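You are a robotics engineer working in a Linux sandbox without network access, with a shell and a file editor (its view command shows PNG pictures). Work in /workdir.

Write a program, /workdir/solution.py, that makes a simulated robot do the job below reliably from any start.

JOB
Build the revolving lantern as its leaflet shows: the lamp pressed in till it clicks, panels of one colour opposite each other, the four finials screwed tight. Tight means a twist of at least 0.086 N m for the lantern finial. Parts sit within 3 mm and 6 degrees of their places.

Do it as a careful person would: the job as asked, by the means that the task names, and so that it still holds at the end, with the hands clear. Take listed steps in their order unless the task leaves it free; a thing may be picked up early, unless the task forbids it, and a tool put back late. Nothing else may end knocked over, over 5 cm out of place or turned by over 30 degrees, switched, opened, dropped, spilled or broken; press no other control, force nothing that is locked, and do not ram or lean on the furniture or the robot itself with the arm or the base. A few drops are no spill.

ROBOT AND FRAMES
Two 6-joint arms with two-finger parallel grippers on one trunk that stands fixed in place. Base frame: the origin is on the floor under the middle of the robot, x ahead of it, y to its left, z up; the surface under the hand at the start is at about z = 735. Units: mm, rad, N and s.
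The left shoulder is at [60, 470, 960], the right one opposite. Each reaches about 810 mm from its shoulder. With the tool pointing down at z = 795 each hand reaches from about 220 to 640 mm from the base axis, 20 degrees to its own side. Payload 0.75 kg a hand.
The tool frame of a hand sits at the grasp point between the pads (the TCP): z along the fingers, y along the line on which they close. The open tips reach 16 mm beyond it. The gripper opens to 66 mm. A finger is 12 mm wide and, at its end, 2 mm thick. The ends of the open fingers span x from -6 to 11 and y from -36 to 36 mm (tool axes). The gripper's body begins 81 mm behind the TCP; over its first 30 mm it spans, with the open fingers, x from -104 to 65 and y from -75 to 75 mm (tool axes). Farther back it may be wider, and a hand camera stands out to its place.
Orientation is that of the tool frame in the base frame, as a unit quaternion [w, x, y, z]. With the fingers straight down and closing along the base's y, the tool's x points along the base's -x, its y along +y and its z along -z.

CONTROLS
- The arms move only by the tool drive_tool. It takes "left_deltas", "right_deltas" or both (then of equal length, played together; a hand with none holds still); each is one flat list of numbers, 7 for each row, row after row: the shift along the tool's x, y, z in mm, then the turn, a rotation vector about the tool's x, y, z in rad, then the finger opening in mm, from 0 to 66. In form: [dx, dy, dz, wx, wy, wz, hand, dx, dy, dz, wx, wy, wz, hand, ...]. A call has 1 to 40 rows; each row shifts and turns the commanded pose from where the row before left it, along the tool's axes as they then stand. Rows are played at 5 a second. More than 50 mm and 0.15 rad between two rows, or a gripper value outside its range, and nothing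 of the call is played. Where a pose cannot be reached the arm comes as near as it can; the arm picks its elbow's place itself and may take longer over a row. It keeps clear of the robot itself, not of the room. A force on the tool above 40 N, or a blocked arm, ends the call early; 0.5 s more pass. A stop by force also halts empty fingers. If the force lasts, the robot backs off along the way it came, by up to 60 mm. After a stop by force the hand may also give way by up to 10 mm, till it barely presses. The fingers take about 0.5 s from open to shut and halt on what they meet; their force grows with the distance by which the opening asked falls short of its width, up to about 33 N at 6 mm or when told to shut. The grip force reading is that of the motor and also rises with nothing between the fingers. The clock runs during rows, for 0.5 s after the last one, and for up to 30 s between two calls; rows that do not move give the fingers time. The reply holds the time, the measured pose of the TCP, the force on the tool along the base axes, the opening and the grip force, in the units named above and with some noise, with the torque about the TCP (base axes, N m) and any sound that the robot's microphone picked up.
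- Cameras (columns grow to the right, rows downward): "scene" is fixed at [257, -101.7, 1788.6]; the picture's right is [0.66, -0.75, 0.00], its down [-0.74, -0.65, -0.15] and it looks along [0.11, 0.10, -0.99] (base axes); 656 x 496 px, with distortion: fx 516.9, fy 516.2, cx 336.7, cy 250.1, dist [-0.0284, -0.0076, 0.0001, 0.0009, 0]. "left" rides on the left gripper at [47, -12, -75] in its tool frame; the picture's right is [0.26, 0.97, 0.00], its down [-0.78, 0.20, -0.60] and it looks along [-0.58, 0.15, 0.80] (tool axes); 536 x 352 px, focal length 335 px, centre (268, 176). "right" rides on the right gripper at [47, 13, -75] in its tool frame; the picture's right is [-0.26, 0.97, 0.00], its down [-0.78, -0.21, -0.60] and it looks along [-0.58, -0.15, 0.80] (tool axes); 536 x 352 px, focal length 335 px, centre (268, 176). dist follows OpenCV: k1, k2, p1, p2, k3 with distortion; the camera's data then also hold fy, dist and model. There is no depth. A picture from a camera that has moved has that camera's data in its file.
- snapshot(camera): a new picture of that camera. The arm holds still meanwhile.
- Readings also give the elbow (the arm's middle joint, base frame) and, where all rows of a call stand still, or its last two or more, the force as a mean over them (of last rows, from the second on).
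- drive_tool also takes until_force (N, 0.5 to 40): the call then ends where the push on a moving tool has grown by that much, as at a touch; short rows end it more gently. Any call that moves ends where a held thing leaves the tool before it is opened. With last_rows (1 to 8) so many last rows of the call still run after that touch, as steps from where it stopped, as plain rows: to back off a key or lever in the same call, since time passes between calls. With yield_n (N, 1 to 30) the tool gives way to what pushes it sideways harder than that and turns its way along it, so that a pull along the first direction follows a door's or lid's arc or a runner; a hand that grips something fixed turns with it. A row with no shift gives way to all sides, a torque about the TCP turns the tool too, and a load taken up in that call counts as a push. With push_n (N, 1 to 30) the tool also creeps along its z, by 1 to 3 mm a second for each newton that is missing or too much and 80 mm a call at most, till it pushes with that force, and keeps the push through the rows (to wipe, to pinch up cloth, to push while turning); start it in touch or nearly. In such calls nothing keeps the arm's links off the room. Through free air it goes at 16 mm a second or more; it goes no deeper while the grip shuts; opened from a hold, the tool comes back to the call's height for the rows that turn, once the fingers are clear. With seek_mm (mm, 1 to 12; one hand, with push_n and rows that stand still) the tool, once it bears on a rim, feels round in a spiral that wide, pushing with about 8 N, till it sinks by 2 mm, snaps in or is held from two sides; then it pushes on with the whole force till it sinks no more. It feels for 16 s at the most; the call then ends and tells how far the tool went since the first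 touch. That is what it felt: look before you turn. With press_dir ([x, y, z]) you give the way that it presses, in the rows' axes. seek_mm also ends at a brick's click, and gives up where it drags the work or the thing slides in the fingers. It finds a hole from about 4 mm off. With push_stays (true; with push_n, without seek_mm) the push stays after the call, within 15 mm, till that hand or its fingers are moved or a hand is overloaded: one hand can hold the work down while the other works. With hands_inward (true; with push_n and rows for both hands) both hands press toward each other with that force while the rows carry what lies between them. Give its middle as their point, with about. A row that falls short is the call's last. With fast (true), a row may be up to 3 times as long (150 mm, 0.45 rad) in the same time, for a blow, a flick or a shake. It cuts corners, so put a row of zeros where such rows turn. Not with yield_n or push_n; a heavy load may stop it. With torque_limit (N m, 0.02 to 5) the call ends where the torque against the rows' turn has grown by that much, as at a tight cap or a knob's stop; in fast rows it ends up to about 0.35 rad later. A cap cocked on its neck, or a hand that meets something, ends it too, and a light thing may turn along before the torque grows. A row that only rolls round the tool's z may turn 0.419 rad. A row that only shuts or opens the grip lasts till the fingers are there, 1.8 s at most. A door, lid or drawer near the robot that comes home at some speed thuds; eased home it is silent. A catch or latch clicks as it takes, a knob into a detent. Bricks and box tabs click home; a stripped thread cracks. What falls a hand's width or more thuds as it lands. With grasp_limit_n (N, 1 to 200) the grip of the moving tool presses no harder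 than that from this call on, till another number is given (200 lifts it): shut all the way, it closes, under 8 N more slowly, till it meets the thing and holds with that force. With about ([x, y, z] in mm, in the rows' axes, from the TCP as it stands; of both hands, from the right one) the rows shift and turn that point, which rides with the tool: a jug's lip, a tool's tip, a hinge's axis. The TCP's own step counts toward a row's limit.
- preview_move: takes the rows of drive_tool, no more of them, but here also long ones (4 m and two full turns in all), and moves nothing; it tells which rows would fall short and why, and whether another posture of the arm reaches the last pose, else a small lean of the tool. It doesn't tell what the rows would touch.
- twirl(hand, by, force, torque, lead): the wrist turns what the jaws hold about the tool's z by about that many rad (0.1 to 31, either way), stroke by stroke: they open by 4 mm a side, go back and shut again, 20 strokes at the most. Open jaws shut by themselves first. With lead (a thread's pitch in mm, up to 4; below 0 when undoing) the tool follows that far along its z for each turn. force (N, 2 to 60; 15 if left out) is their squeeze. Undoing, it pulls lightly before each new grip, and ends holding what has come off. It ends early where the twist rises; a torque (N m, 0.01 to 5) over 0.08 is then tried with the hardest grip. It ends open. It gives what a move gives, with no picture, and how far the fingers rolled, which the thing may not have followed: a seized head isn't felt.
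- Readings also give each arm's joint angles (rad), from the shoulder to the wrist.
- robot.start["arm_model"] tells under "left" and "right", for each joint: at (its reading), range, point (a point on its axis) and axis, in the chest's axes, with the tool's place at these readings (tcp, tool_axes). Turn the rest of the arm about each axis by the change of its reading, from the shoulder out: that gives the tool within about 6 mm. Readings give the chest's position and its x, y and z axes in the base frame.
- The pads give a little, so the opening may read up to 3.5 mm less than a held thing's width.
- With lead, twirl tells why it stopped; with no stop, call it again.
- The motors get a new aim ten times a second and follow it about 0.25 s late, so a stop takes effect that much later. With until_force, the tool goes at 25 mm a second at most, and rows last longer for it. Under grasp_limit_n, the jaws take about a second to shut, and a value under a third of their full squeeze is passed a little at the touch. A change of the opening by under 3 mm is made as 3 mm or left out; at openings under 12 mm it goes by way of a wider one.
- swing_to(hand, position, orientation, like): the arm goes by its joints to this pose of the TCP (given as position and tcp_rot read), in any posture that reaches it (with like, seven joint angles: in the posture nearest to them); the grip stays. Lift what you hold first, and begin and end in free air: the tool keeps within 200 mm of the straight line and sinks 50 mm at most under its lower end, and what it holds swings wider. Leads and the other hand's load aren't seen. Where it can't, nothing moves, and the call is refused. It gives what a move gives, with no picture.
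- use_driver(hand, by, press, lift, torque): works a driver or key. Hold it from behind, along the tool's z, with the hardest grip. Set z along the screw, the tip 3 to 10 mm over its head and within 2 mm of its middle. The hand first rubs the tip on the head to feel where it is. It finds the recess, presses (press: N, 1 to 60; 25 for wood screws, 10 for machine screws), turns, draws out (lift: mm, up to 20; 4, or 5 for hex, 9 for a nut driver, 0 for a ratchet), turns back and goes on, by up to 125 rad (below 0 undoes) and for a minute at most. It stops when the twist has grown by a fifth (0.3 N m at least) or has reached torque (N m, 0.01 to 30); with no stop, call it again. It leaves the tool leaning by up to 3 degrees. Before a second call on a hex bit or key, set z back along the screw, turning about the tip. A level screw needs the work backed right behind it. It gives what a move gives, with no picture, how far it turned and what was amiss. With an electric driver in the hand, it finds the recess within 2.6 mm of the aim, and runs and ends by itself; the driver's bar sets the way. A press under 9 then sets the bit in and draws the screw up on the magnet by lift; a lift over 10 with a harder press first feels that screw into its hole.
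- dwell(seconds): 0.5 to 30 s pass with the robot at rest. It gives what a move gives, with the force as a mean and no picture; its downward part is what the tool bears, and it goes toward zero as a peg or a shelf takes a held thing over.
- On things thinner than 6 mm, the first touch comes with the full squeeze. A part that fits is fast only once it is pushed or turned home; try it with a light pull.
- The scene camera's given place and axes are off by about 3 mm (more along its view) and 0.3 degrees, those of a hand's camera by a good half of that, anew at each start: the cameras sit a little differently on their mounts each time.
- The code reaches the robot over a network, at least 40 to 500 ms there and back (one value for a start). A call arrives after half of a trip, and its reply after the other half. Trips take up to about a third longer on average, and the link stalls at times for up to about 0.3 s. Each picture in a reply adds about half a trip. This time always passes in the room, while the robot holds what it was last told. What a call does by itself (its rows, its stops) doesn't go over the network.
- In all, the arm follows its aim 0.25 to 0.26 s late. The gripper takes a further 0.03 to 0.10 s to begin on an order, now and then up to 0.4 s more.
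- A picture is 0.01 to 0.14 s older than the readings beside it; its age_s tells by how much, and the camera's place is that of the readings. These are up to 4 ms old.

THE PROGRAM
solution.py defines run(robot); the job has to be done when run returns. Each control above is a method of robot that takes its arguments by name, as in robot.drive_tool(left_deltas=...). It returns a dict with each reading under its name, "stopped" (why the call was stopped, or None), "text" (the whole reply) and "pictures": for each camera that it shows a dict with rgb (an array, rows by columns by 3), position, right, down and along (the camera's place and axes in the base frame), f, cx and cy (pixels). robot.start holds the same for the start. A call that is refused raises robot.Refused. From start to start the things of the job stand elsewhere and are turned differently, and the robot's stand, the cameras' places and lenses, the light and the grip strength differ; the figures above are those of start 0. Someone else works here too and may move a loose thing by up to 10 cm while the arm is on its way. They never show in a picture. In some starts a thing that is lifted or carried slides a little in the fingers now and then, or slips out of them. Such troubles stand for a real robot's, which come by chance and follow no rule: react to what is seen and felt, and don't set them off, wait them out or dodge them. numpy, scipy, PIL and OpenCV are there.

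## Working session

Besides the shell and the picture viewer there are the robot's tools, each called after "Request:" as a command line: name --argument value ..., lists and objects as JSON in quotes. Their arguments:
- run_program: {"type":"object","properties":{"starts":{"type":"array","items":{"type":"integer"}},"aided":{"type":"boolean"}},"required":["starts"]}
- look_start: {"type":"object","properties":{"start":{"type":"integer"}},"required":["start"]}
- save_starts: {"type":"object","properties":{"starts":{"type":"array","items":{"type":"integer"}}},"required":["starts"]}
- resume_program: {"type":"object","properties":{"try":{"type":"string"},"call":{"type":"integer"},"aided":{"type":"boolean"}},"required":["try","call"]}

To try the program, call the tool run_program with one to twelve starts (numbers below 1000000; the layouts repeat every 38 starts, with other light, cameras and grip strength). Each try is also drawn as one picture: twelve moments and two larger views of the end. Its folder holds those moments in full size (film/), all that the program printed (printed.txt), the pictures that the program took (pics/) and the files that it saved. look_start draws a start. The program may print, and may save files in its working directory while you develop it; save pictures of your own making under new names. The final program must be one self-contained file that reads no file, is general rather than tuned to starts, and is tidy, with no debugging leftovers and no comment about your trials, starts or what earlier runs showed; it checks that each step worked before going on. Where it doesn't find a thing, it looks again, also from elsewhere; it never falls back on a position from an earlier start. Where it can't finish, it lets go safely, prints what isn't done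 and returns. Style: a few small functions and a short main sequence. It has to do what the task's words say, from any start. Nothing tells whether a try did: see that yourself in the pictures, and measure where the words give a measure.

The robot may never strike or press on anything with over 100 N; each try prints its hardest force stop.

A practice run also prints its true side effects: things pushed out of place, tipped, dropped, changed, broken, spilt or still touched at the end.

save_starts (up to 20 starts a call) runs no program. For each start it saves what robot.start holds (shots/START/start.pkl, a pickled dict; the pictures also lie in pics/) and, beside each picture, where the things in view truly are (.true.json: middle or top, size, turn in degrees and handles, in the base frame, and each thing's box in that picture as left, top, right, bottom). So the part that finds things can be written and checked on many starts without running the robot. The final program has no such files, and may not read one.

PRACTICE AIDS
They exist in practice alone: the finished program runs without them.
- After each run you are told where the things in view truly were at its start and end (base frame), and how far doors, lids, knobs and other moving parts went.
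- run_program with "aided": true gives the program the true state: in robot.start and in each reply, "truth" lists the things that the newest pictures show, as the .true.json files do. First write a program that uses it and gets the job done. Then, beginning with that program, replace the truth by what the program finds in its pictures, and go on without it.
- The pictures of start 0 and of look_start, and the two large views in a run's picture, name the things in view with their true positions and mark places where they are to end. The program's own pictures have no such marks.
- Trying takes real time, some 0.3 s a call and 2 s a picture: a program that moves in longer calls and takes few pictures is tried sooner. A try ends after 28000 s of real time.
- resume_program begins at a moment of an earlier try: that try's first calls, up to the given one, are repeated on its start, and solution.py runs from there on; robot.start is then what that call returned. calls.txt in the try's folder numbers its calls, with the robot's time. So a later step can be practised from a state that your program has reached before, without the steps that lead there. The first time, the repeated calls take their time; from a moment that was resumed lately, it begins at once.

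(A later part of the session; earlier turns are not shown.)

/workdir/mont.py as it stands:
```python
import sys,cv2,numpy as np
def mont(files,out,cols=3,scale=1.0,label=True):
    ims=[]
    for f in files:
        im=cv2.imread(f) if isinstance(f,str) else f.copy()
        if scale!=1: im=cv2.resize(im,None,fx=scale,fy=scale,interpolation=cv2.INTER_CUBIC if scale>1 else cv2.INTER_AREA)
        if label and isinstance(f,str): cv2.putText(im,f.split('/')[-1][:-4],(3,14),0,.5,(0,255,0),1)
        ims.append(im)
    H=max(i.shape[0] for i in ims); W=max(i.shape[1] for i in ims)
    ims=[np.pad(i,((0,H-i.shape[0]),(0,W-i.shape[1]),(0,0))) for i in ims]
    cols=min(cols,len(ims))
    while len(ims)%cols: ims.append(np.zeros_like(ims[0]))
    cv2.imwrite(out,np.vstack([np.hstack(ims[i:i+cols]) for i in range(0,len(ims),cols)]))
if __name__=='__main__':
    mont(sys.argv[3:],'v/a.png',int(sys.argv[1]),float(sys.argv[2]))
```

```bash
cd /workdir && cat src/l_screw.py src/m_main.py rig.py build.py last.sh
```

```text
# ---------------------------------------------------------------- screwing a finial down

STROKE = 1.5 * np.pi
FREE_RUN, MOST_RUN = 25, 75
TWISTS = (0.1, 0.12, 0.12)


def over_stud(arm, finial, wrist):
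    """The tool's pose on the finial's axis with the tips just clear of the roof and the last joint at an angle."""
    q = joints_for(arm.side, finial.pose @ pointing((0, 0, 20), 0))
    return tool_at(arm.side, np.r_[q[:5], wrist + arm.offsets[5]])


def open_round(arm, finial):
    arm.opening = 32.0
    arm.line(over_stud(arm, finial, arm.read[5]), rest=1)


def grip_anew(arm, finial):
    """Swing back by three quarters of a turn: the fingers then shut across their last grip and centre the finial."""
    open_round(arm, finial)
    arm.roll(-STROKE / 2 - arm.read[5])
    arm.settle(over_stud(arm, finial, arm.read[5]), 1.2, 2)
    arm.set_opening(0)
    if arm.width < 14:
        raise Trouble("the fingers lost the finial")


def come_back_to(shop, finial):
    """Bring the fingers round a finial that is on its stud already."""
    arm = shop.right
    tool = over_stud(arm, finial, 0)
    shop.travel(arm, tool @ shift(z=-50), 32.0, rest=1)
    check_seated(shop, finial)
    reach_and_close(arm, finial, tool, FINIAL.width, 1)


def screw_tight(arm, finial, free_run):
    """Turn stroke by stroke, slowly after the free run, till the twist stops the wrist again and again at one place."""
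    turned, stops = 0, 0
    while stops < len(TWISTS):
        if turned > MOST_RUN:
            raise Trouble("the finial doesn't get tight")
        if arm.read[5] > STROKE / 2 - 0.1:
            grip_anew(arm, finial)
        before, slow = arm.read[5], turned > free_run
        arm.press(arm.pose, 3 if slow else 2)
        through = arm.roll(STROKE / 2 - before, 0.04 if stops else 0.1 if slow else 0.4, torque_limit=TWISTS[stops])
        turned += max(arm.read[5] - before, 0.2)
        stops = 0 if through else stops + 1 if arm.read[5] - before < 0.4 else 1
        NOTE("roll", round(turned, 2), stops, round(arm.read[5] - before, 2), arm.width, apply(inv(finial.pose), arm.pose[:3, 3]))


# ---------------------------------------------------------------- the steps of the job

def survey(shop):
    base, _ = find_bench_and_base(shop)
    if not calibrate(shop, base):
        raise Trouble("the views of the base disagree")
    find_loose_parts(shop)
    shop.things[9:] = sorted(shop.things[9:], key=lambda t: (t.kind is not LAMP, np.linalg.norm(t.heart - SHOULDER["right"])))


def set_base(shop):
    base = shop.base
    if shop.right.held is base:
        put_down(shop, shop.right, min((site(shop) @ turn("z", a) for a in range(0, 360, 90)),
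                                       key=lambda T: angle(T[:3, 0], base.pose[:3, 0])), 27)
    for thing in shop.loose(ROOF, DRUM, LAMP, FINIAL):
        if in_the_way(shop, thing):
            make_handy(shop, thing)
    shop.locate(base, [shop.right])
    if np.linalg.norm(gap(base.pose, site(shop))[:2]) > 15 or abs(wrap(heading(base.pose[:3, 0]), 90)) > 8:
        carry(shop, base, *plan_base_move(shop, base))
        shop.locate(base, [shop.right])
    base.pose = base.pose @ turn("z", -90 * round(heading(base.pose[:3, 0]) / 90))
    base.seat = np.eye(4)


def lay_out(shop):
    """Stand the loose parts within reach; one that is hemmed in by the racks waits till they are empty."""
    for thing in shop.loose(ROOF, DRUM, LAMP, FINIAL):
        try:
            make_handy(shop, thing)
        except NoWay as why:
            print("for now:", why)
    sight_racks(shop)


def take_from_above(shop, kind):
    thing, arm = shop.loose(kind)[0], shop.right
    if arm.held is not thing:
        make_handy(shop, thing)
        pick(shop, thing, plumb_grasp(shop, thing))
        arm.line(shift(z=50) @ arm.pose, step=12)
    return thing


def fit_lamp(shop):
    take_from_above(shop, LAMP)
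    seat = easiest(shop, shift(z=12.5), 15)
    set_in(shop, seat, 7.7, press_home)
    release(shop, seat, 90)


def fit_drum(shop):
    take_from_above(shop, DRUM)
    seat = easiest(shop, shift(z=39), 15)
    set_in(shop, seat, 9.5, above=75)
    release(shop, seat)


def free_seat(shop, kind, seats):
    taken = [t.seat[:2, 3] for t in shop.mounted() if t.kind is kind]
    return next(s for s in seats if all(np.linalg.norm(s[:2, 3] - place) > 9 for place in taken))


def fit_post(shop):
    post = shop.loose(POST)[0]
    seat = free_seat(shop, POST, [turn("z", a) @ shift(50, 50, 31) @ turn("z", 180) for a in (0, 90, 180, 270)])
    if shop.right.held is not post:
        pass_over(shop, post, [seat])
    set_in(shop, seat, 18)
    release(shop, seat)


def fit_panel(shop):
    panel = shop.loose(PANEL)[0]
    seat = free_seat(shop, PANEL, [turn("z", a) @ shift(0, 50, 31) for a in ((180, 0) if panel.red else (90, 270))])
    if shop.right.held is not panel:
        pass_over(shop, panel, [seat, seat @ turn("z", 180)])
    seat = easiest(shop, seat, 180)
    set_in(shop, seat, 105, bearing=-80 if panel.red else -35, dodge=7)
    release(shop, seat)


def fit_roof(shop):
    take_from_above(shop, ROOF)
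    seat = easiest(shop, shift(z=136), 90)
    set_in(shop, seat, 16)
    release(shop, seat)


def start_finial(shop):
    finial = take_from_above(shop, FINIAL)
    seat = free_seat(shop, FINIAL, [turn("z", a) @ shift(50, 50, 144) for a in (0, 180, 90, 270)])
    set_in(shop, easiest(shop, seat @ shift(z=4.2), 15), 3.8)
    shop.mount(finial, seat)


def tighten_finial(shop):
    finial, arm = shop.newest, shop.right
    if finial.seat is None:
        start_finial(shop)
        finial = shop.newest
    fresh, arm.held = arm.held is finial, None
    if not fresh:
        come_back_to(shop, finial)
    screw_tight(arm, finial, FREE_RUN if fresh else 0)
    open_round(arm, finial)
    arm.line(arm.pose @ shift(z=-60))
    check_seated(shop, finial)


STEPS = [("find the parts", survey), ("set the base ready", set_base), ("lay out the parts", lay_out),
         ("press in the lamp", fit_lamp), ("hang the drum", fit_drum), *[("set in a post", fit_post)] * 4,
         *[("slide in a panel", fit_panel)] * 4, ("lay on the roof", fit_roof),
         *[("put a finial on", start_finial), ("screw a finial tight", tighten_finial)] * 4]


def back_off(shop):
    """After trouble: empty hands open and draw back, and a hand that holds a part lifts it."""
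    for arm in shop.arms[::-1]:
        if shop.room(arm, arm.joints, shop.obstacles() + shop.other(arm).bodies()) < 12:
            with contextlib.suppress(Trouble):
                if not arm.held:
                    arm.set_opening(min(66, max(arm.width + 14, 32)))
                arm.line(shift(z=40) @ arm.pose if arm.held else arm.pose @ shift(z=-50), step=12)


def attempt(shop, step, tries=4):
    for _ in range(tries):
        try:
            step(shop)
            return True
        except Trouble as trouble:
            print("trouble:", trouble)
            NOTE("TROUBLE", trouble)
            back_off(shop)
            with contextlib.suppress(Trouble):
                if shop.mounted():
                    shop.park(*[arm for arm in shop.arms if arm.held and shop.room(arm, arm.joints, [(TOWER, shop.base.pose @ shift(z=100))]) < 30])
                    find_lantern(shop)
    return False


def run(robot):
    shop, steps = Workshop(robot), list(STEPS)
    while steps and attempt(shop, steps[0][1]):
        steps.pop(0)
    shop.park(*shop.arms)
    print("not done: " + ", ".join(name for name, _ in steps) if steps else "the lantern is built")
"""dev harness: logging robot, state save/restore"""
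import sys; sys.path.insert(0,'/workdir')
import h
from h import *
class Log:
    def __init__(s,robot): s.r=robot; s.start=robot.start; s.Refused=robot.Refused; s.n=0; s.t=robot.start.get('time_s',0); s.npic=0; s.truth=None
    def __getattr__(s,name):
        def call(**k):
            r=getattr(s.r,name)(**k); s.n+=1; s.t=r.get('time_s',s.t)
            if r.get('truth'): s.truth=r['truth']
            extra={a:b for a,b in r.items() if not a.startswith(('left','right','chest')) and a not in('text','pictures','time_s','truth','stops so far') and not a.startswith('stopped in') and b}
            if extra: say('  >>',name,extra)
            open('replies.txt','a').write('#%d %s %s\n%s\n'%(s.n,name,{a:(b if 'deltas' not in a else len(b)//7) for a,b in k.items()},r['text']))
            return r
        return call
LOG=None; VIEWS=[]
def say(*a): print('[%d %.0fs]'%(LOG.n,LOG.t),*a,file=open('log.txt','a'))
_vi=View.__init__
def _init(self,picture,camera,hand=()):
    _vi(self,picture,camera,hand); self.picture=picture; self.no=LOG.n if LOG else 0
View.__init__=_init
def pack(shop): return dict(n=LOG.n,newest=shop.things.index(shop.newest) if shop.newest else None,things=[(t.kind.name,t.pose,{k:v for k,v in vars(t).items() if k not in('kind','pose')}) for t in shop.things],bench=None if shop.bench is None else shop.bench.pose,shift=shop.scene_shift,
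    arms=[dict(offsets=a.offsets,mount=a.mount,opening=a.opening,held=shop.things.index(a.held) if a.held else None,grip=a.grip,aim=a.aim,read=a.read,width=a.width) for a in shop.arms])
KINDS={k.name:k for k in (BASE,ROOF,DRUM,LAMP,FINIAL,POST,PANEL,BENCH,RACKS)}
def unpack(shop,d):
    shop.things=[Thing(KINDS[n],T) for n,T,_ in d['things']]; shop.bench=Thing(BENCH,d['bench']); shop.scene_shift=d['shift']
    for t,e in zip(shop.things,d['things']): vars(t).update(e[2])
    if d.get('newest') is not None: shop.newest=shop.things[d['newest']]
    for a,e in zip(shop.arms,d['arms']): vars(a).update(e); a.held=None if e['held'] is None else shop.things[e['held']]
def save(shop,tag): pickle.dump(pack(shop),open('state_%s.pkl'%tag,'wb')); say('SAVED',tag)
SHOP=[None]
h.NOTE=lambda *a: say('NOTE',*[x*[1,1,1,57.3,57.3,57.3] if np.shape(x)==(6,) else x for x in a],SHOP[0].right.reply['right_contact_force'])
def keep(view,tag,things=(),around=()):
    if LOG is None: return
    os.makedirs('v',exist_ok=True); name='v/%04d_%s'%(view.no,tag)
    pickle.dump(dict(picture={k:v for k,v in view.picture.items() if k!='rgb'},png=cv2.imencode('.jpg',view.picture['rgb'],[1,97,cv2.IMWRITE_JPEG_SAMPLING_FACTOR,cv2.IMWRITE_JPEG_SAMPLING_FACTOR_444])[1],camera=view.camera,hand=[(round(2*np.abs(s.corners[:,1]).min()-1),T) for s,T in view.hand],state=pack(SHOP[0]),things=[(t.kind.name,t.pose) for t in things]),open(name+'.pkl','wb'))
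class R0: start=pickle.load(open('/workdir/shots/0/start.pkl','rb'))
def loadview(f):
    d=pickle.load(open(f,'rb')); d['picture']['rgb']=cv2.imdecode(d['png'],1)
    v=View(d['picture'],d['camera'],[(finger_shape(w),T) for w,T in d['hand']])
    for s,T in v.hand: v.blind|=v.covered(moved(T,fingers(d['hand'][0][0],root=box(27,(4,32),(-46,-50)))),2)
    shop=Workshop(R0)
    if d['state']['bench'] is not None: unpack(shop,d['state'])
    things=[Thing(frame_of(shop)[0].kind if n=='lantern' else KINDS[n],T) for n,T in d['things']]
    return v,shop,things
_refine=h.refine
def refine_(views,free,around=(),*a,**k):
    before=[t.pose for t,_,_ in free]; r=_refine(views,free,around,*a,**k)
    if LOG and sys._getframe(1).f_code.co_name!='best_fit':
        for v in views: keep(v,free[0][0].kind.name.replace(' ',''),[t for t,_,_ in free],around)
        say('  fit v%s'%[v.no for v in views],'; '.join('%s %.2f %s d%s'%(t.kind.name,q,desc(t.pose),(inv(F)[:3,:3]@(t.heart-apply(b,t.kind.heart))).round(1)) for (t,F,_),q,b in zip(free,r[0],before)))
    return r
h.refine=refine_
_bf=h.best_fit
def bf(view,thing,frame,slack,around=(),drops=(0,)):
    f,T=_bf(view,thing,frame,slack,around,drops)
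    if LOG and sys._getframe(2).f_code.co_name!='measure': keep(view,'b'+thing.kind.name,[Thing(thing.kind,T)]); say('  fit v%d %s %.2f %s d%s'%(view.no,thing.kind.name,f,desc(T),(apply(T,thing.kind.heart)-thing.heart).round(1)))
    return f,T
h.best_fit=bf
_search=h.search
def search_(view,kind,*a,**k):
    r=_search(view,kind,*a,**k)
    if LOG:
        say('  search v%d'%view.no,kind.name,' '.join('%.2f'%s for s,_ in r[:4]),desc(r[0][1]))
        if r[0][0]<.55 or view.size[0]>600: keep(view,'s'+kind.name,[Thing(kind,r[0][1])])
    return r
h.search=search_
def begin(robot,state=None,n=0):
    global LOG
    LOG=Log(robot); LOG.n=n; shop=Workshop(LOG); SHOP[0]=shop
    if state: unpack(shop,pickle.load(open(glob.glob('/workdir/runs/%03d_*/state_%s.pkl'%state)[0],'rb')))
    return shop
def of(shop,kind): return [t for t in shop.things if t.kind is kind]

import functools,traceback
def brief(x):
    if isinstance(x,Thing): return x.kind.name+str(x.heart.round(0))
    if isinstance(x,Arm): return x.side
    if isinstance(x,Grasp): return 'G(%s %s tilt%.0f w%.0f)'%(x.arm.side,x.tool[:3,3].round(1),angle(x.tool[:3,2],-UP),x.width)
    if isinstance(x,np.ndarray) and x.shape==(4,4): return desc(x)
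    if isinstance(x,(tuple,list)) and len(x)>=3: return '..'
    if isinstance(x,(tuple,list)): return '('+', '.join(map(brief,x))+')'
    if isinstance(x,Workshop): return ''
    return str(x)[:60]
def trace(*names):
    for name in names:
        def w(f,name=name):
            @functools.wraps(f)
            def g(*a,**k):
                say('>',name,*map(brief,a),*['%s=%s'%(n,brief(v)) for n,v in k.items()]); t0=time.process_time()
                try: r=f(*a,**k)
                except Trouble as e: say('!',name,e); raise
                say('<',name,brief(r),*['%s w%.1f f%.0f'%(x.side,x.width,x.reply[x.side+'_gripper_force']) for x in a if isinstance(x,Arm)],'cpu%.0f'%(time.process_time()-t0)); return r
            return g
        setattr(h,name,w(getattr(h,name)))

def drive(robot,resume=None,until=99):
    """resume=(run,start,step index)"""
    global LOG
    shop=begin(robot); k=0
    if resume:
        d=pickle.load(open('/workdir/runs/%03d_start%d/state_%d.pkl'%resume,'rb')); unpack(shop,d); LOG.n=d['n']; k=resume[2]
    trace('pick','next_move','plan_base_move','plan_passing')
    f=h.fit_arms
    def fa(*a):
        r=f(*a); FA[:]=[desc(r[0]),r[1].round(1)]; return r
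    h.fit_arms=fa
    try:
        while k<min(until,len(STEPS)):
            say('=== STEP',k,STEPS[k][0],'cpu',round(time.process_time()))
            ok=attempt(shop,STEPS[k][1])
            if k==0: say('cal',*FA,[np.degrees(a.offsets).round(1) for a in shop.arms],[(t.kind.name,t.heart.round()) for t in shop.things[8:]])
            if not ok: say('FAILED',STEPS[k][0]); break
            k+=1; save(shop,k)
        if k>=len(STEPS): shop.park(*shop.arms); say('DONE')
    except Exception:
        say('CRASH',traceback.format_exc())
FA=[]
"""python build.py [dev]  -> solution.py (self-contained, or the dev stub)"""
import glob,re,sys,ast
if len(sys.argv)>1:
    open('/workdir/solution.py','w').write("import sys; sys.path.insert(0,'/workdir')\nfrom rig import *\ndef run(robot): drive(robot%s)\n"%(''.join(','+a for a in sys.argv[2:])))
else:
    s=''.join(open(f).read() for f in sorted(glob.glob('/workdir/src/*.py')))
    s=''.join(l for l in s.splitlines(True) if not l.lstrip().startswith('NOTE('))
    ast.parse(s); open('/workdir/solution.py','w').write(s); open('/workdir/final_candidate.py','w').write(s)
    print(len(s.splitlines()),'lines; longest',max(map(len,s.splitlines())))
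#!/bin/bash
# usage: last.sh run-prefix [grep -v pattern]; env N W
d=$(ls -dt /workdir/runs/$1*/ | head -1); echo $d; grep -Ev "${2:-  search|  fit|NOTE roll|SAVED}" $d/log.txt | cut -c1-${W:-220} | tail -${N:-60}
```

```bash
cd /workdir; cat h.py ed.py show.py show2.py; ls runs | tail -15
```

```text
import sys,pickle,glob,json,time,os
sys.path.insert(0,'/workdir')
for _f in sorted(glob.glob('/workdir/src/*.py')): exec(compile(open(_f).read(),_f,'exec'))
def NOTE(*a): pass
np.set_printoptions(precision=2,suppress=True,linewidth=170)
from mont import mont
def draw(view,things,s=2,gamma=.8,roi=None,around=(),col=(0,255,0),blind=False):
    im=(view.layers['light'][...,::-1]/255.)**(2*gamma)*255
    if blind: im[view.blind]*=[1.8,1,1]
    im=cv2.resize(im.clip(0,255).astype(np.uint8),None,fx=s,fy=s,interpolation=cv2.INTER_CUBIC)
    for t in things:
        i=showing(view,t,[o.body for o in things if o is not t]+list(around))
        if len(i):
          for u in view.project(apply(t.pose,t.kind.shape.points[i])):
            x,y=np.round((u+.5)*s-.5).astype(int); im[max(y,0):y+2,max(x,0):x+2]=col
    if roi: x,y,w,h=[int(a*s) for a in roi]; im=im[max(y,0):y+h,max(x,0):x+w]
    return im
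def desc(T): return '(%.1f %.1f %.1f | yaw %.1f lean %.1f>%.0f)'%(*T[:3,3],heading(T[:3,0]),angle(T[:3,2],UP),heading(T[:3,2]))
def sub(p,*pairs):
    p='/workdir/'+p; s=open(p).read()
    for a,b in pairs:
        assert a in s,(p,a); s=s.replace(a,b)
    open(p,'w').write(s)
def cut(p,a,b,new):
    p='/workdir/'+p; s=open(p).read(); i=s.index(a); j=s.index(b,i) if b else len(s)
    open(p,'w').write(s[:i]+new+s[j:])
from rig import *
# usage: show.py run cols scale first last [glob]  -> v/a.png
d=sorted(glob.glob('/workdir/runs/%s*/'%sys.argv[1]))[-1]; cols,scale=int(sys.argv[2]),float(sys.argv[3])
want=[[int(x) for x in a.split('-')] for a in sys.argv[4].split(',')]
fs=[f for f in sorted(glob.glob(d+'v/*%s*.pkl'%(sys.argv[5] if len(sys.argv)>5 else ''))) if any(w[0]<=int(f.split('/')[-1][:4])<=w[-1] for w in want)][-16:]
ims=[]
for f in fs:
    v,shop,things=loadview(f); im=draw(v,things,2); im=cv2.resize(im,None,fx=scale,fy=scale,interpolation=cv2.INTER_AREA); cv2.putText(im,f.split('/')[-1][:-4],(3,14),0,.5,(0,255,0),1); ims.append(im)
mont(ims,'/workdir/v/a.png',cols)
from rig import *
# usage: show2.py cols zoom half run:call[:glob][:x,y,z world point to centre on] ... -> v/a.png crops around the first thing's origin
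cols,zoom,half=int(sys.argv[1]),int(sys.argv[2]),int(sys.argv[3]); ims=[]
for a in sys.argv[4:]:
    p=a.split(':'); d=sorted(glob.glob('/workdir/runs/%s*/'%p[0]))[-1]
    f=sorted(glob.glob(d+'v/%04d_%s*.pkl'%(int(p[1]),p[2] if len(p)>2 else '')))[-1]
    v,shop,things=loadview(f); c=np.array(eval(p[3]),float) if len(p)>3 else things[0].pose[:3,3]
    u=v.project(c[None])[0]; x,y=np.clip(u-half,0,np.array(v.size)-2*half)
    for t in ([],things):
        im=draw(v,t,zoom,roi=(x,y,2*half,2*half)); cv2.putText(im,p[0][-6:]+' '+f.split('/')[-1][:-4],(3,14),0,.5,(0,255,0),1); ims.append(im)
mont(ims,'/workdir/v/a.png',cols)
026_start1
027_start0
027_start1
027_start2
027_start3
028_start1
029_start1
030_start0
030_start2
030_start3
030_start4
030_start5
030_start6
030_start7
030_start8
```

```bash
cd /workdir && sed -n '/STEP 14/,$p' runs/030_start8/log.txt | grep -v "  search" | cut -c1-200 | head -110
```

```text
[733 1238s] === STEP 14 put a finial on cpu 119
[735 1244s]   fit v735 finial 0.78 (412.1 -362.7 733.9 | yaw 7.4 lean 0.7>119) d[ 0.1 -0.3 -1.1]
[735 1244s] > next_move  finial[ 412. -363.  743.]
[735 1244s] < next_move None cpu0
[735 1244s] > pick  finial[ 412. -363.  743.] G(right [ 412.1 -362.6  753. ] tilt0 w18)
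[737 1248s]   fit v737 finial 0.77 (413.0 -362.8 733.5 | yaw 7.7 lean 1.3>150) d[ 0.8 -0.1 -0.4]
[740 1252s] < pick None cpu0
[745 1258s] NOTE grip finial 0.59 [-2.16 -1.7   2.37  0.57 -0.64  0.05] [ 3.  -0.  -2.4] [-8.3, -5.7, -1.6]
[745 1258s]   fit v[744, 745] finial 0.54 (473.6 -153.9 928.4 | yaw 30.0 lean 3.5>-142) d[ 1.6  0.3 -3. ]; lantern 0.75 (420.5 -202.5 744.7 | yaw 0.1 lean 0.4>-41) d[-1.8  1.7 -1.7]
[748 1261s] NOTE grip finial 0.57 [-0.43  0.    1.19  0.73  0.35  0.07] [ 0.3  0.  -1.2] [-7.5, -5.8, -1.1]
[748 1261s]   fit v[747, 748] finial 0.54 (472.6 -153.4 901.0 | yaw 30.0 lean 2.3>56) d[ 0.3  0.  -1. ]; lantern 0.80 (420.3 -204.2 744.1 | yaw 0.4 lean 0.8>-35) d[-0.1 -1.8 -0.6]
[751 1266s] NOTE peck [0 0] [ 1.78  1.52  4.42  0.57 -0.76 -0.19] [5.1, 3.7, 10.0]
[753 1266s] NOTE grip finial 0.59 [-1.25 -0.07  2.24  0.15  0.46  0.01] [ 0.8  0.7 -2.3] [5.1, 3.7, 10.0]
[753 1266s]   fit v[752, 753] finial 0.64 (473.2 -152.4 894.8 | yaw 30.3 lean 0.6>-72) d[ 0.9  0.1 -1.8]; lantern 0.74 (422.0 -203.5 743.6 | yaw 0.0 lean 0.6>-59) d[ 1.6  0.7 -0.5]
[753 1266s] NOTE height 2.9 [ 0.43  2.35  2.87  0.11 -0.11  0.29] [5.1, 3.7, 10.0]
[756 1268s] NOTE grip finial 0.58 [-1.48 -0.12  2.17  0.12  1.6  -0.1 ] [ 0.8  0.6 -2.2] [0.3, -0.5, -4.1]
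[756 1268s]   fit v[755, 756] finial 0.53 (471.6 -154.2 901.5 | yaw 30.3 lean 4.6>35) d[ 1.1  0.2 -2.9]; lantern 0.77 (421.6 -204.9 743.8 | yaw -0.3 lean 0.0>-57) d[-0.5 -1.2  0.3]
[759 1273s] NOTE peck [0 0] [ 1.13  0.04  2.08  0.28 -0.25 -0.17] [2.6, 0.3, 8.0]
[761 1273s] NOTE grip finial 0.61 [-1.96 -0.27  3.5  -0.01  2.54 -0.1 ] [ 1.2  0.8 -3.5] [2.6, 0.3, 8.0]
[761 1273s]   fit v[760, 761] finial 0.36 (473.6 -153.9 889.7 | yaw 30.0 lean 2.6>36) d[ 0.3  0.  -0.6]; lantern 0.79 (422.9 -204.5 743.6 | yaw -0.1 lean 0.0>-150) d[ 1.3  0.4 -0.3]
[761 1273s] NOTE height -1.6 [ 1.29  1.33 -1.86 -1.55  2.11  0.14] [2.6, 0.3, 8.0]
[764 1275s] NOTE grip finial 0.64 [-1.22 -0.28  1.28 -0.61  1.67  0.02] [ 0.6  0.5 -1.3] [7.4, 5.7, 1.2]
[764 1275s]   fit v[763, 764] finial 0.41 (472.2 -155.0 889.6 | yaw 30.0 lean 1.5>5) d[ 0.5  0.1 -0.9]; lantern 0.79 (421.8 -204.9 743.8 | yaw -0.2 lean 0.3>-119) d[-1.2 -0.4  0.3]
[764 1275s] NOTE height -2.4 [ 1.14  0.73 -2.55 -0.36  1.62  0.14] [7.4, 5.7, 1.2]
[764 1275s] SAVED 15
[764 1275s] === STEP 15 screw a finial tight cpu 126
[766 1279s] NOTE roll 2.41 0 2.41 16.5 [-2.95 -1.28 22.15] [3.1, 2.0, 3.7]
[771 1289s] NOTE roll 7.11 0 4.7 16.5 [-0.32 -0.62 18.69] [-0.3, 0.1, -0.6]
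[776 1299s] NOTE roll 11.8 0 4.69 16.5 [-0.53 -0.52 19.18] [-1.9, -1.3, -1.6]
[783 1311s] NOTE roll 16.49 0 4.69 16.5 [-1.04 -0.02 18.18] [3.9, 3.1, 2.4]
[790 1322s] NOTE roll 21.18 0 4.69 16.5 [-0.94 -0.01 18.36] [2.2, 2.7, 0.4]
[797 1334s] NOTE roll 25.88 0 4.69 16.7 [-1.03 -0.51 19.06] [-2.8, -1.6, -0.3]
[804 1352s] NOTE roll 30.57 0 4.69 17.6 [-0.52 -1.32 20.21] [2.4, 1.2, 1.5]
[811 1376s] NOTE roll 35.26 0 4.7 17.6 [-0.7  -1.03 20.02] [4.4, 3.7, 1.8]
[817 1398s] NOTE roll 39.96 0 4.7 17.8 [ 0.67  0.88 19.31] [4.4, 4.6, 1.4]
[823 1407s]   >> drive_tool {'stopped': 'stopped in row 3 (right hand): the torque grew by the amount asked; the commanded pose is now the measured one'}
[823 1407s] NOTE roll 40.16 1 0.2 17.8 [ 0.79  0.28 21.04] [2.5, 1.8, 0.4]
[825 1409s]   >> drive_tool {'stopped': 'stopped in row 3 (right hand): the torque grew by the amount asked; the commanded pose is now the measured one'}
[825 1409s] NOTE roll 40.36 2 0.05 17.8 [ 1.09  0.57 20.8 ] [2.4, 1.5, 0.5]
[827 1411s]   >> drive_tool {'stopped': 'stopped in row 3 (right hand): the torque grew by the amount asked; the commanded pose is now the measured one'}
[827 1411s] NOTE roll 40.56 3 0.05 17.8 [ 1.19  0.56 20.68] [1.9, 2.2, 0.5]
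[830 1414s]   fit v830 finial 0.54 (473.2 -154.4 887.2 | yaw -0.4 lean 0.6>-1) d[ 1.6  1.2 -0.9]
[830 1414s] NOTE left finial 0.54 [ 1.52  1.18 -0.95 -0.22  0.72 -0.22] [-0.2, -0.4, -2.7]
[830 1414s] SAVED 16
[830 1414s] === STEP 16 put a finial on cpu 126
[832 1420s]   fit v832 finial 0.78 (441.7 -483.2 734.9 | yaw 4.3 lean 0.7>146) d[-0.2  0.1 -0.1]
[832 1420s] > next_move  finial[ 442. -483.  744.]
[832 1420s] < next_move None cpu0
[832 1420s] > pick  finial[ 442. -483.  744.] G(right [ 441.6 -483.1  753. ] tilt0 w18)
[834 1422s]   fit v834 finial 0.77 (441.4 -483.4 733.8 | yaw 4.6 lean 1.4>155) d[-0.4 -0.2 -1.2]
[837 1426s] < pick None cpu0
[842 1432s] NOTE grip finial 0.59 [-1.72 -1.19 -0.36  1.    5.46 -0.17] [ 1.  -1.1  0.5] [-0.2, -0.9, -4.0]
[842 1432s]   fit v[841, 842] finial 0.56 (371.4 -257.7 927.2 | yaw 45.1 lean 5.4>54) d[ 0.4 -0.  -0.7]; lantern 0.75 (421.7 -204.5 744.1 | yaw -0.2 lean 0.4>-161) d[-0.2  0.4  0.3]
[845 1435s] NOTE grip finial 0.54 [-0.92 -0.11  1.9   0.08  0.29 -0.15] [ 0.8  0.6 -1.8] [4.5, 3.8, -0.1]
[845 1435s]   fit v[844, 845] finial 0.59 (370.5 -254.6 900.9 | yaw 45.1 lean 2.2>-146) d[ 1.5  0.1 -2.4]; lantern 0.72 (421.5 -204.8 744.3 | yaw -0.1 lean 0.3>-146) d[-0.1 -0.3  0.2]
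[846 1438s] NOTE peck [0 0] [ 2.   -0.44  2.98  0.1  -0.46  0.09] [-4.8, -2.9, 3.5]
[848 1438s] NOTE grip finial 0.72 [-1.78  0.01  1.46  0.42  5.91 -0.12] [ 0.2  0.1 -1.2] [-4.8, -2.9, 3.5]
[848 1438s]   fit v[847, 848] finial 0.65 (371.9 -254.9 893.1 | yaw 45.3 lean 5.5>51) d[ 0.6  0.  -0.9]; lantern 0.68 (420.9 -204.1 744.8 | yaw -0.4 lean 0.5>-65) d[-0.5  0.6  0.5]
[848 1438s] NOTE height 1.2 [ 1.75  1.4   0.3  -4.68  3.26  0.7 ] [-4.8, -2.9, 3.5]
[851 1440s] NOTE grip finial 0.61 [-1.21  0.1  -0.39  0.39  7.32 -0.2 ] [-0.7 -0.7  0.6] [4.3, 2.9, 1.0]
[851 1440s]   fit v[850, 851] finial 0.66 (371.8 -256.6 893.4 | yaw 45.1 lean 7.6>43) d[ 0.1 -0.  -0. ]; lantern 0.70 (420.4 -204.3 745.1 | yaw -0.0 lean 0.6>-47) d[-0.3 -0.2  0.3]
[851 1440s] NOTE height 1.4 [ 1.77  0.39  0.26 -5.63  5.12  0.14] [4.3, 2.9, 1.0]
[851 1440s] SAVED 17
[851 1440s] === STEP 17 screw a finial tight cpu 131
[853 1446s] NOTE roll 2.56 0 2.56 17.0 [ 0.87  1.06 18.36] [1.7, 0.4, 3.6]
[860 1459s] NOTE roll 7.25 0 4.7 16.7 [-0.81 -0.95 20.09] [2.0, 3.1, 4.6]
[866 1470s] NOTE roll 11.95 0 4.69 16.7 [ 0.16 -0.64 19.69] [0.7, 0.1, 3.4]
[872 1481s] NOTE roll 16.63 0 4.69 16.7 [-0.03 -0.44 19.59] [1.0, 0.2, 2.4]
[877 1490s] NOTE roll 21.33 0 4.69 16.7 [-0.02 -0.14 18.97] [0.9, 1.6, 3.0]
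[882 1501s] NOTE roll 26.02 0 4.7 17.3 [-0.24 -0.63 19.4 ] [-0.4, -0.6, 1.5]
[889 1524s] NOTE roll 30.72 0 4.7 17.6 [-0.65 -0.42 19.24] [2.7, 2.5, 8.5]
[895 1547s] NOTE roll 35.43 0 4.7 17.6 [-0.73 -1.03 18.7 ] [-2.4, -0.9, 3.6]
[900 1565s]   >> drive_tool {'stopped': 'stopped in row 27 (right hand): the torque grew by the amount asked; the commanded pose is now the measured one'}
[900 1565s] NOTE roll 37.98 1 2.55 17.6 [ 1.8  -2.07 19.86] [0.2, 0.8, 0.7]
[902 1567s]   >> drive_tool {'stopped': 'stopped in row 4 (right hand): the torque grew by the amount asked; the commanded pose is now the measured one'}
[902 1567s] NOTE roll 38.18 2 0.05 17.6 [ 1.78 -2.15 19.72] [-0.2, 0.9, 0.9]
[904 1569s]   >> drive_tool {'stopped': 'stopped in row 3 (right hand): the torque grew by the amount asked; the commanded pose is now the measured one'}
[904 1569s] NOTE roll 38.38 3 0.04 17.6 [ 1.78 -2.25 19.63] [-0.5, 0.6, -0.5]
[907 1572s]   fit v907 finial 0.66 (370.4 -253.2 887.9 | yaw -179.6 lean 1.0>-173) d[-1.3  2.1 -1.2]
[907 1572s] NOTE left finial 0.66 [-1.07  2.1  -1.17 -0.33 -1.4   0.47] [-0.1, 0.6, -3.1]
[907 1572s] SAVED 18
[907 1572s] === STEP 18 put a finial on cpu 131
[909 1575s]   fit v909 finial 0.77 (464.6 -437.0 734.3 | yaw -0.9 lean 1.1>138) d[-0.  -0.1 -0.7]
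[909 1575s] > next_move  finial[ 464. -437.  743.]
[909 1575s] < next_move None cpu0
[909 1575s] > pick  finial[ 464. -437.  743.] G(right [ 464.4 -436.9  753. ] tilt0 w18)
[911 1577s]   fit v911 finial 0.76 (464.5 -437.0 733.0 | yaw -1.1 lean 1.6>156) d[-0.2  0.  -1.3]
[914 1582s] < pick None cpu0
[920 1598s] NOTE grip finial 0.59 [-1.07 -1.36  0.14  0.41 -0.12 -0.02] [ 1.8 -0.2 -0.2] [-3.5, -3.9, 0.0]
[920 1598s]   fit v[919, 920] finial 0.53 (372.4 -154.8 929.4 | yaw 45.1 lean 2.2>-130) d[ 1.2  0.1 -2.2]; lantern 0.72 (421.4 -203.9 745.1 | yaw -0.3 lean 0.3>-77) d[ 0.8  0.4 -0. ]
[923 1601s] NOTE grip finial 0.62 [-1.05 -0.09  1.38  0.16  1.94 -0.09] [ 0.4  0.2 -1.4] [0.8, -0.4, 1.8]
[923 1601s]   fit v[922, 923] finial 0.58 (371.9 -155.3 899.7 | yaw 44.7 lean 1.1>53) d[ 0.4  0.1 -0.8]; lantern 0.70 (422.3 -203.6 745.2 | yaw -0.4 lean 0.7>-124) d[0.7 0.2 0.1]
[925 1605s] NOTE peck [0 0] [ 1.68 -0.39  1.39 -0.15 -0.2  -0.01] [2.1, 1.9, 6.7]
[927 1605s] NOTE grip finial 0.69 [-1.02 -0.07  1.38  0.21  0.77 -0.04] [ 0.6  0.5 -1.4] [2.1, 1.9, 6.7]
[927 1605s]   fit v[926, 927] finial 0.51 (372.8 -154.5 893.2 | yaw 44.8 lean 4.3>46) d[ 0.1  0.1 -1.3]; lantern 0.70 (421.9 -203.1 745.1 | yaw -0.6 lean 1.1>-107) d[-0.3  0.4 -0. ]
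[927 1605s] NOTE height 0.1 [ 2.14  1.96 -0.68 -4.11  3.28  0.35] [2.1, 1.9, 6.7]
[930 1607s] NOTE grip finial 0.64 [-2.2  -0.16  2.57  0.38  6.71 -0.04] [ 0.4  0.2 -2.4] [4.6, 6.0, -0.5]
[930 1607s]   fit v[929, 930] finial 0.56 (370.6 -156.2 892.9 | yaw 44.9 lean 5.9>49) d[ 1.4  0.2 -2.3]; lantern 0.71 (421.2 -203.5 745.0 | yaw -0.2 lean 0.9>-101) d[-0.7 -0.4 -0.1]
[930 1607s] NOTE height 0.1 [ 0.92  1.11 -0.88 -5.35  4.05  0.14] [4.6, 6.0, -0.5]
[930 1607s] SAVED 19
[930 1607s] === STEP 19 screw a finial tight cpu 137
[932 1613s] NOTE roll 2.4 0 2.4 16.7 [ 2.2   0.41 19.6 ] [3.7, 3.0, 2.8]
[937 1624s] NOTE roll 7.09 0 4.69 16.5 [ 1.16 -1.25 18.51] [4.2, 3.3, 4.2]
[944 1636s] NOTE roll 11.79 0 4.7 16.7 [-0.33 -0.47 19.11] [1.2, 0.0, 1.3]
[949 1647s] NOTE roll 16.49 0 4.69 17.6 [-0.11 -0.14 19.48] [1.2, 1.1, 2.3]
[954 1657s] NOTE roll 21.18 0 4.69 17.8 [ 0.28 -1.04 19.01] [0.9, 1.2, 2.1]
[961 1671s] NOTE roll 25.89 0 4.71 17.8 [ 0.18 -0.47 19.43] [1.8, -0.1, 1.6]
[968 1691s] NOTE roll 30.59 0 4.69 17.8 [ 0.17 -0.55 19.05] [2.6, 2.4, 3.8]
[975 1711s] NOTE roll 35.29 0 4.71 17.8 [ 0.18 -0.46 19.57] [2.0, -0.1, 3.1]
[980 1729s]   >> drive_tool {'stopped': 'stopped in row 28 (right hand): the torque grew by the amount asked; the commanded pose is now the measured one'}
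```

```bash
cd /workdir && for s in 0 2 3 4 5 6 7 8; do echo "start $s: $(grep -E 'NOTE roll|TROUBLE|STEP 1[5-9]|STEP 2' runs/030_start$s/log.txt | sed -n '/STEP 15/,$p' | awk '/STEP/{printf " |S%s ",$5} /NOTE roll/{ if($6>0) printf "%s(%s,w%s) ",$5,$6,$8} /TROUBLE/{printf "T:%s_%s ",$6,$7}')"; done; cat runs/030_start8/calls.txt | tail -3; ls runs/030_start8; cat rp.py | head -40
```

```text
start 0:  |S15 37.62(1,w16.8) 37.82(2,w16.8) 38.02(3,w16.8)  |S16  |S17 36.32(1,w16.8) 36.9(1,w16.8) 37.1(2,w16.8) 37.3(3,w16.8)  |S18  |S19 38.0(1,w16.8) 38.2(2,w16.8) 38.4(3,w16.8)  |S20  |S21 T:fingers_lost T:finial_didn't T:finial_wasn't T:finial_wasn't 
start 2:  |S15 T:fingers_lost T:finial_didn't 37.71(1,w17.7) 37.91(2,w18.0) 38.11(3,w18.0)  |S16  |S17 37.76(1,w17.7) 37.96(2,w17.4) 38.71(1,w16.8) 38.91(2,w16.8) 39.11(3,w16.8)  |S18  |S19 T:fingers_lost T:finial_didn't T:finial_wasn't T:finial_wasn't 
start 3:  |S15 37.38(1,w17.6) 37.58(2,w17.6) 37.78(3,w17.6)  |S16  |S17 41.13(1,w14.0) T:right_arm 0.51(1,w16.6) 0.71(2,w16.6) 0.91(3,w16.9)  |S18  |S19 T:fingers_lost T:finial_didn't T:finial_wasn't T:finial_wasn't 
start 4:  |S15 T:fingers_lost T:finial_didn't T:fingers_lost T:finial_didn't 
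start 5:  |S15 38.07(1,w16.6) 38.27(2,w16.6) 38.47(3,w16.6)  |S16  |S17 40.1(1,w16.8) 40.3(2,w16.8) 40.5(3,w16.8)  |S18  |S19 T:fingers_lost T:finial_didn't 40.24(1,w17.6) 40.44(2,w17.6) 40.64(3,w17.6) T:finial_didn't T:finial_wasn't 
start 6:  |S15 T:fingers_lost T:finial_didn't T:fingers_lost T:finial_didn't 
start 7:  |S15 38.65(1,w0.0) T:fingers_lost T:finial_didn't T:finial_wasn't T:finial_wasn't 
start 8:  |S15 40.16(1,w17.8) 40.36(2,w17.8) 40.56(3,w17.8)  |S16  |S17 37.98(1,w17.6) 38.18(2,w17.6) 38.38(3,w17.6)  |S18  |S19 37.93(1,w17.8) 38.13(2,w17.8) 38.33(3,w17.8)  |S20  |S21 37.62(1,w17.8) 37.82(2,w17.8) 38.02(3,w17.8) 
1104 1928.3 s snapshot
1105 1934.2 s drive_tool
1106 1937.2 s drive_tool
calls.txt
film
film.png
log.txt
pics
printed.txt
replies.txt
solution.py
state_1.pkl
state_10.pkl
state_11.pkl
state_12.pkl
state_13.pkl
state_14.pkl
state_15.pkl
state_16.pkl
state_17.pkl
state_18.pkl
state_19.pkl
state_2.pkl
state_20.pkl
state_21.pkl
state_22.pkl
state_3.pkl
state_4.pkl
state_5.pkl
state_6.pkl
state_7.pkl
state_8.pkl
state_9.pkl
v
"""replay the two-view measures of a run: python rp.py RUN starts steps"""
from rig import *
import re,h
def sequences(run,start):
    d='/workdir/runs/%03d_start%d/'%(run,start); step=None; seq=[]; out=[]
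    for l in open(d+'log.txt'):
        m=re.search(r'=== STEP (\d+)',l)
        if m or 'TROUBLE' in l:
            if seq: out.append((step,seq,bool(m))); seq=[]
            if m: step=int(m[1])
        m=re.search(r'fit v\[(\d+), (\d+)\] (\w+) ',l)
        if m: seq.append([d+'v/%04d_%s.pkl'%(int(m[k]),m[3]) for k in (1,2)])
    if seq: out.append((step,seq,False))
    return out
def fake(arm,f,e):
    d=pickle.load(open(f,'rb')); d['picture']['rgb']=cv2.imdecode(d['png'],1); arm.width=e['width']; arm.opening=e['opening']
    class R:
        def snapshot(s,camera): return {'pictures':{camera:d['picture']}}
    arm.robot=R(); return d
SEATS={'lamp':[shift(z=12.5)],'drum':[shift(z=39)],'roof':[shift(z=136)],'post':[turn('z',a)@shift(50,50,31) for a in (0,90,180,270)],'panel':[turn('z',a)@shift(0,50,31) for a in (0,90,180,270)],'finial':[turn('z',a)@shift(50,50,148.2) for a in (0,90,180,270)]}
def rel(kind,base,T):
    foot=apply(T,(0,0,kind.shape.corners[:,2].min()))
    r=[apply(inv(base@s),foot)-(0,0,kind.shape.corners[:,2].min()) for s in SEATS[kind.name]]
    return min(r,key=lambda p:np.hypot(*p[:2]))
def replay(seq,show=None):
    st=pickle.load(open(seq[0][0],'rb'))['state']; shop=Workshop(R0); unpack(shop,st); out=[]
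    for fo,fs in seq:
        st=pickle.load(open(fo,'rb'))['state']; d=fake(shop.right,fo,st['arms'][1]); fake(shop.left,fs,st['arms'][0]); k=shop.right.held.kind
        old=rel(k,d['things'][1][1],d['things'][0][1])
        try: h.measure(shop); new=rel(k,shop.base.pose,shop.right.held.pose)
        except Trouble as e: new=np.full(3,np.nan); print(fo[-30:],e)
        out.append((int(fo.split('/')[-1][:4]),old,new,shop.right.grip.copy(),shop.base.pose.copy(),LAST[0]))
        if show is not None: show(out[-1][0],LAST[1],LAST[2])
    return k.name,out
LAST=[None]*3; _r=h.refine
def r_(views,free,*a,**k):
    r=_r(views,free,*a,**k)
    if len(views)>1: LAST[:]=r[0],views,[Thing(t.kind,t.pose) for t,_,_ in free]
    return r
h.refine=r_; h.NOTE=lambda *a:None
```

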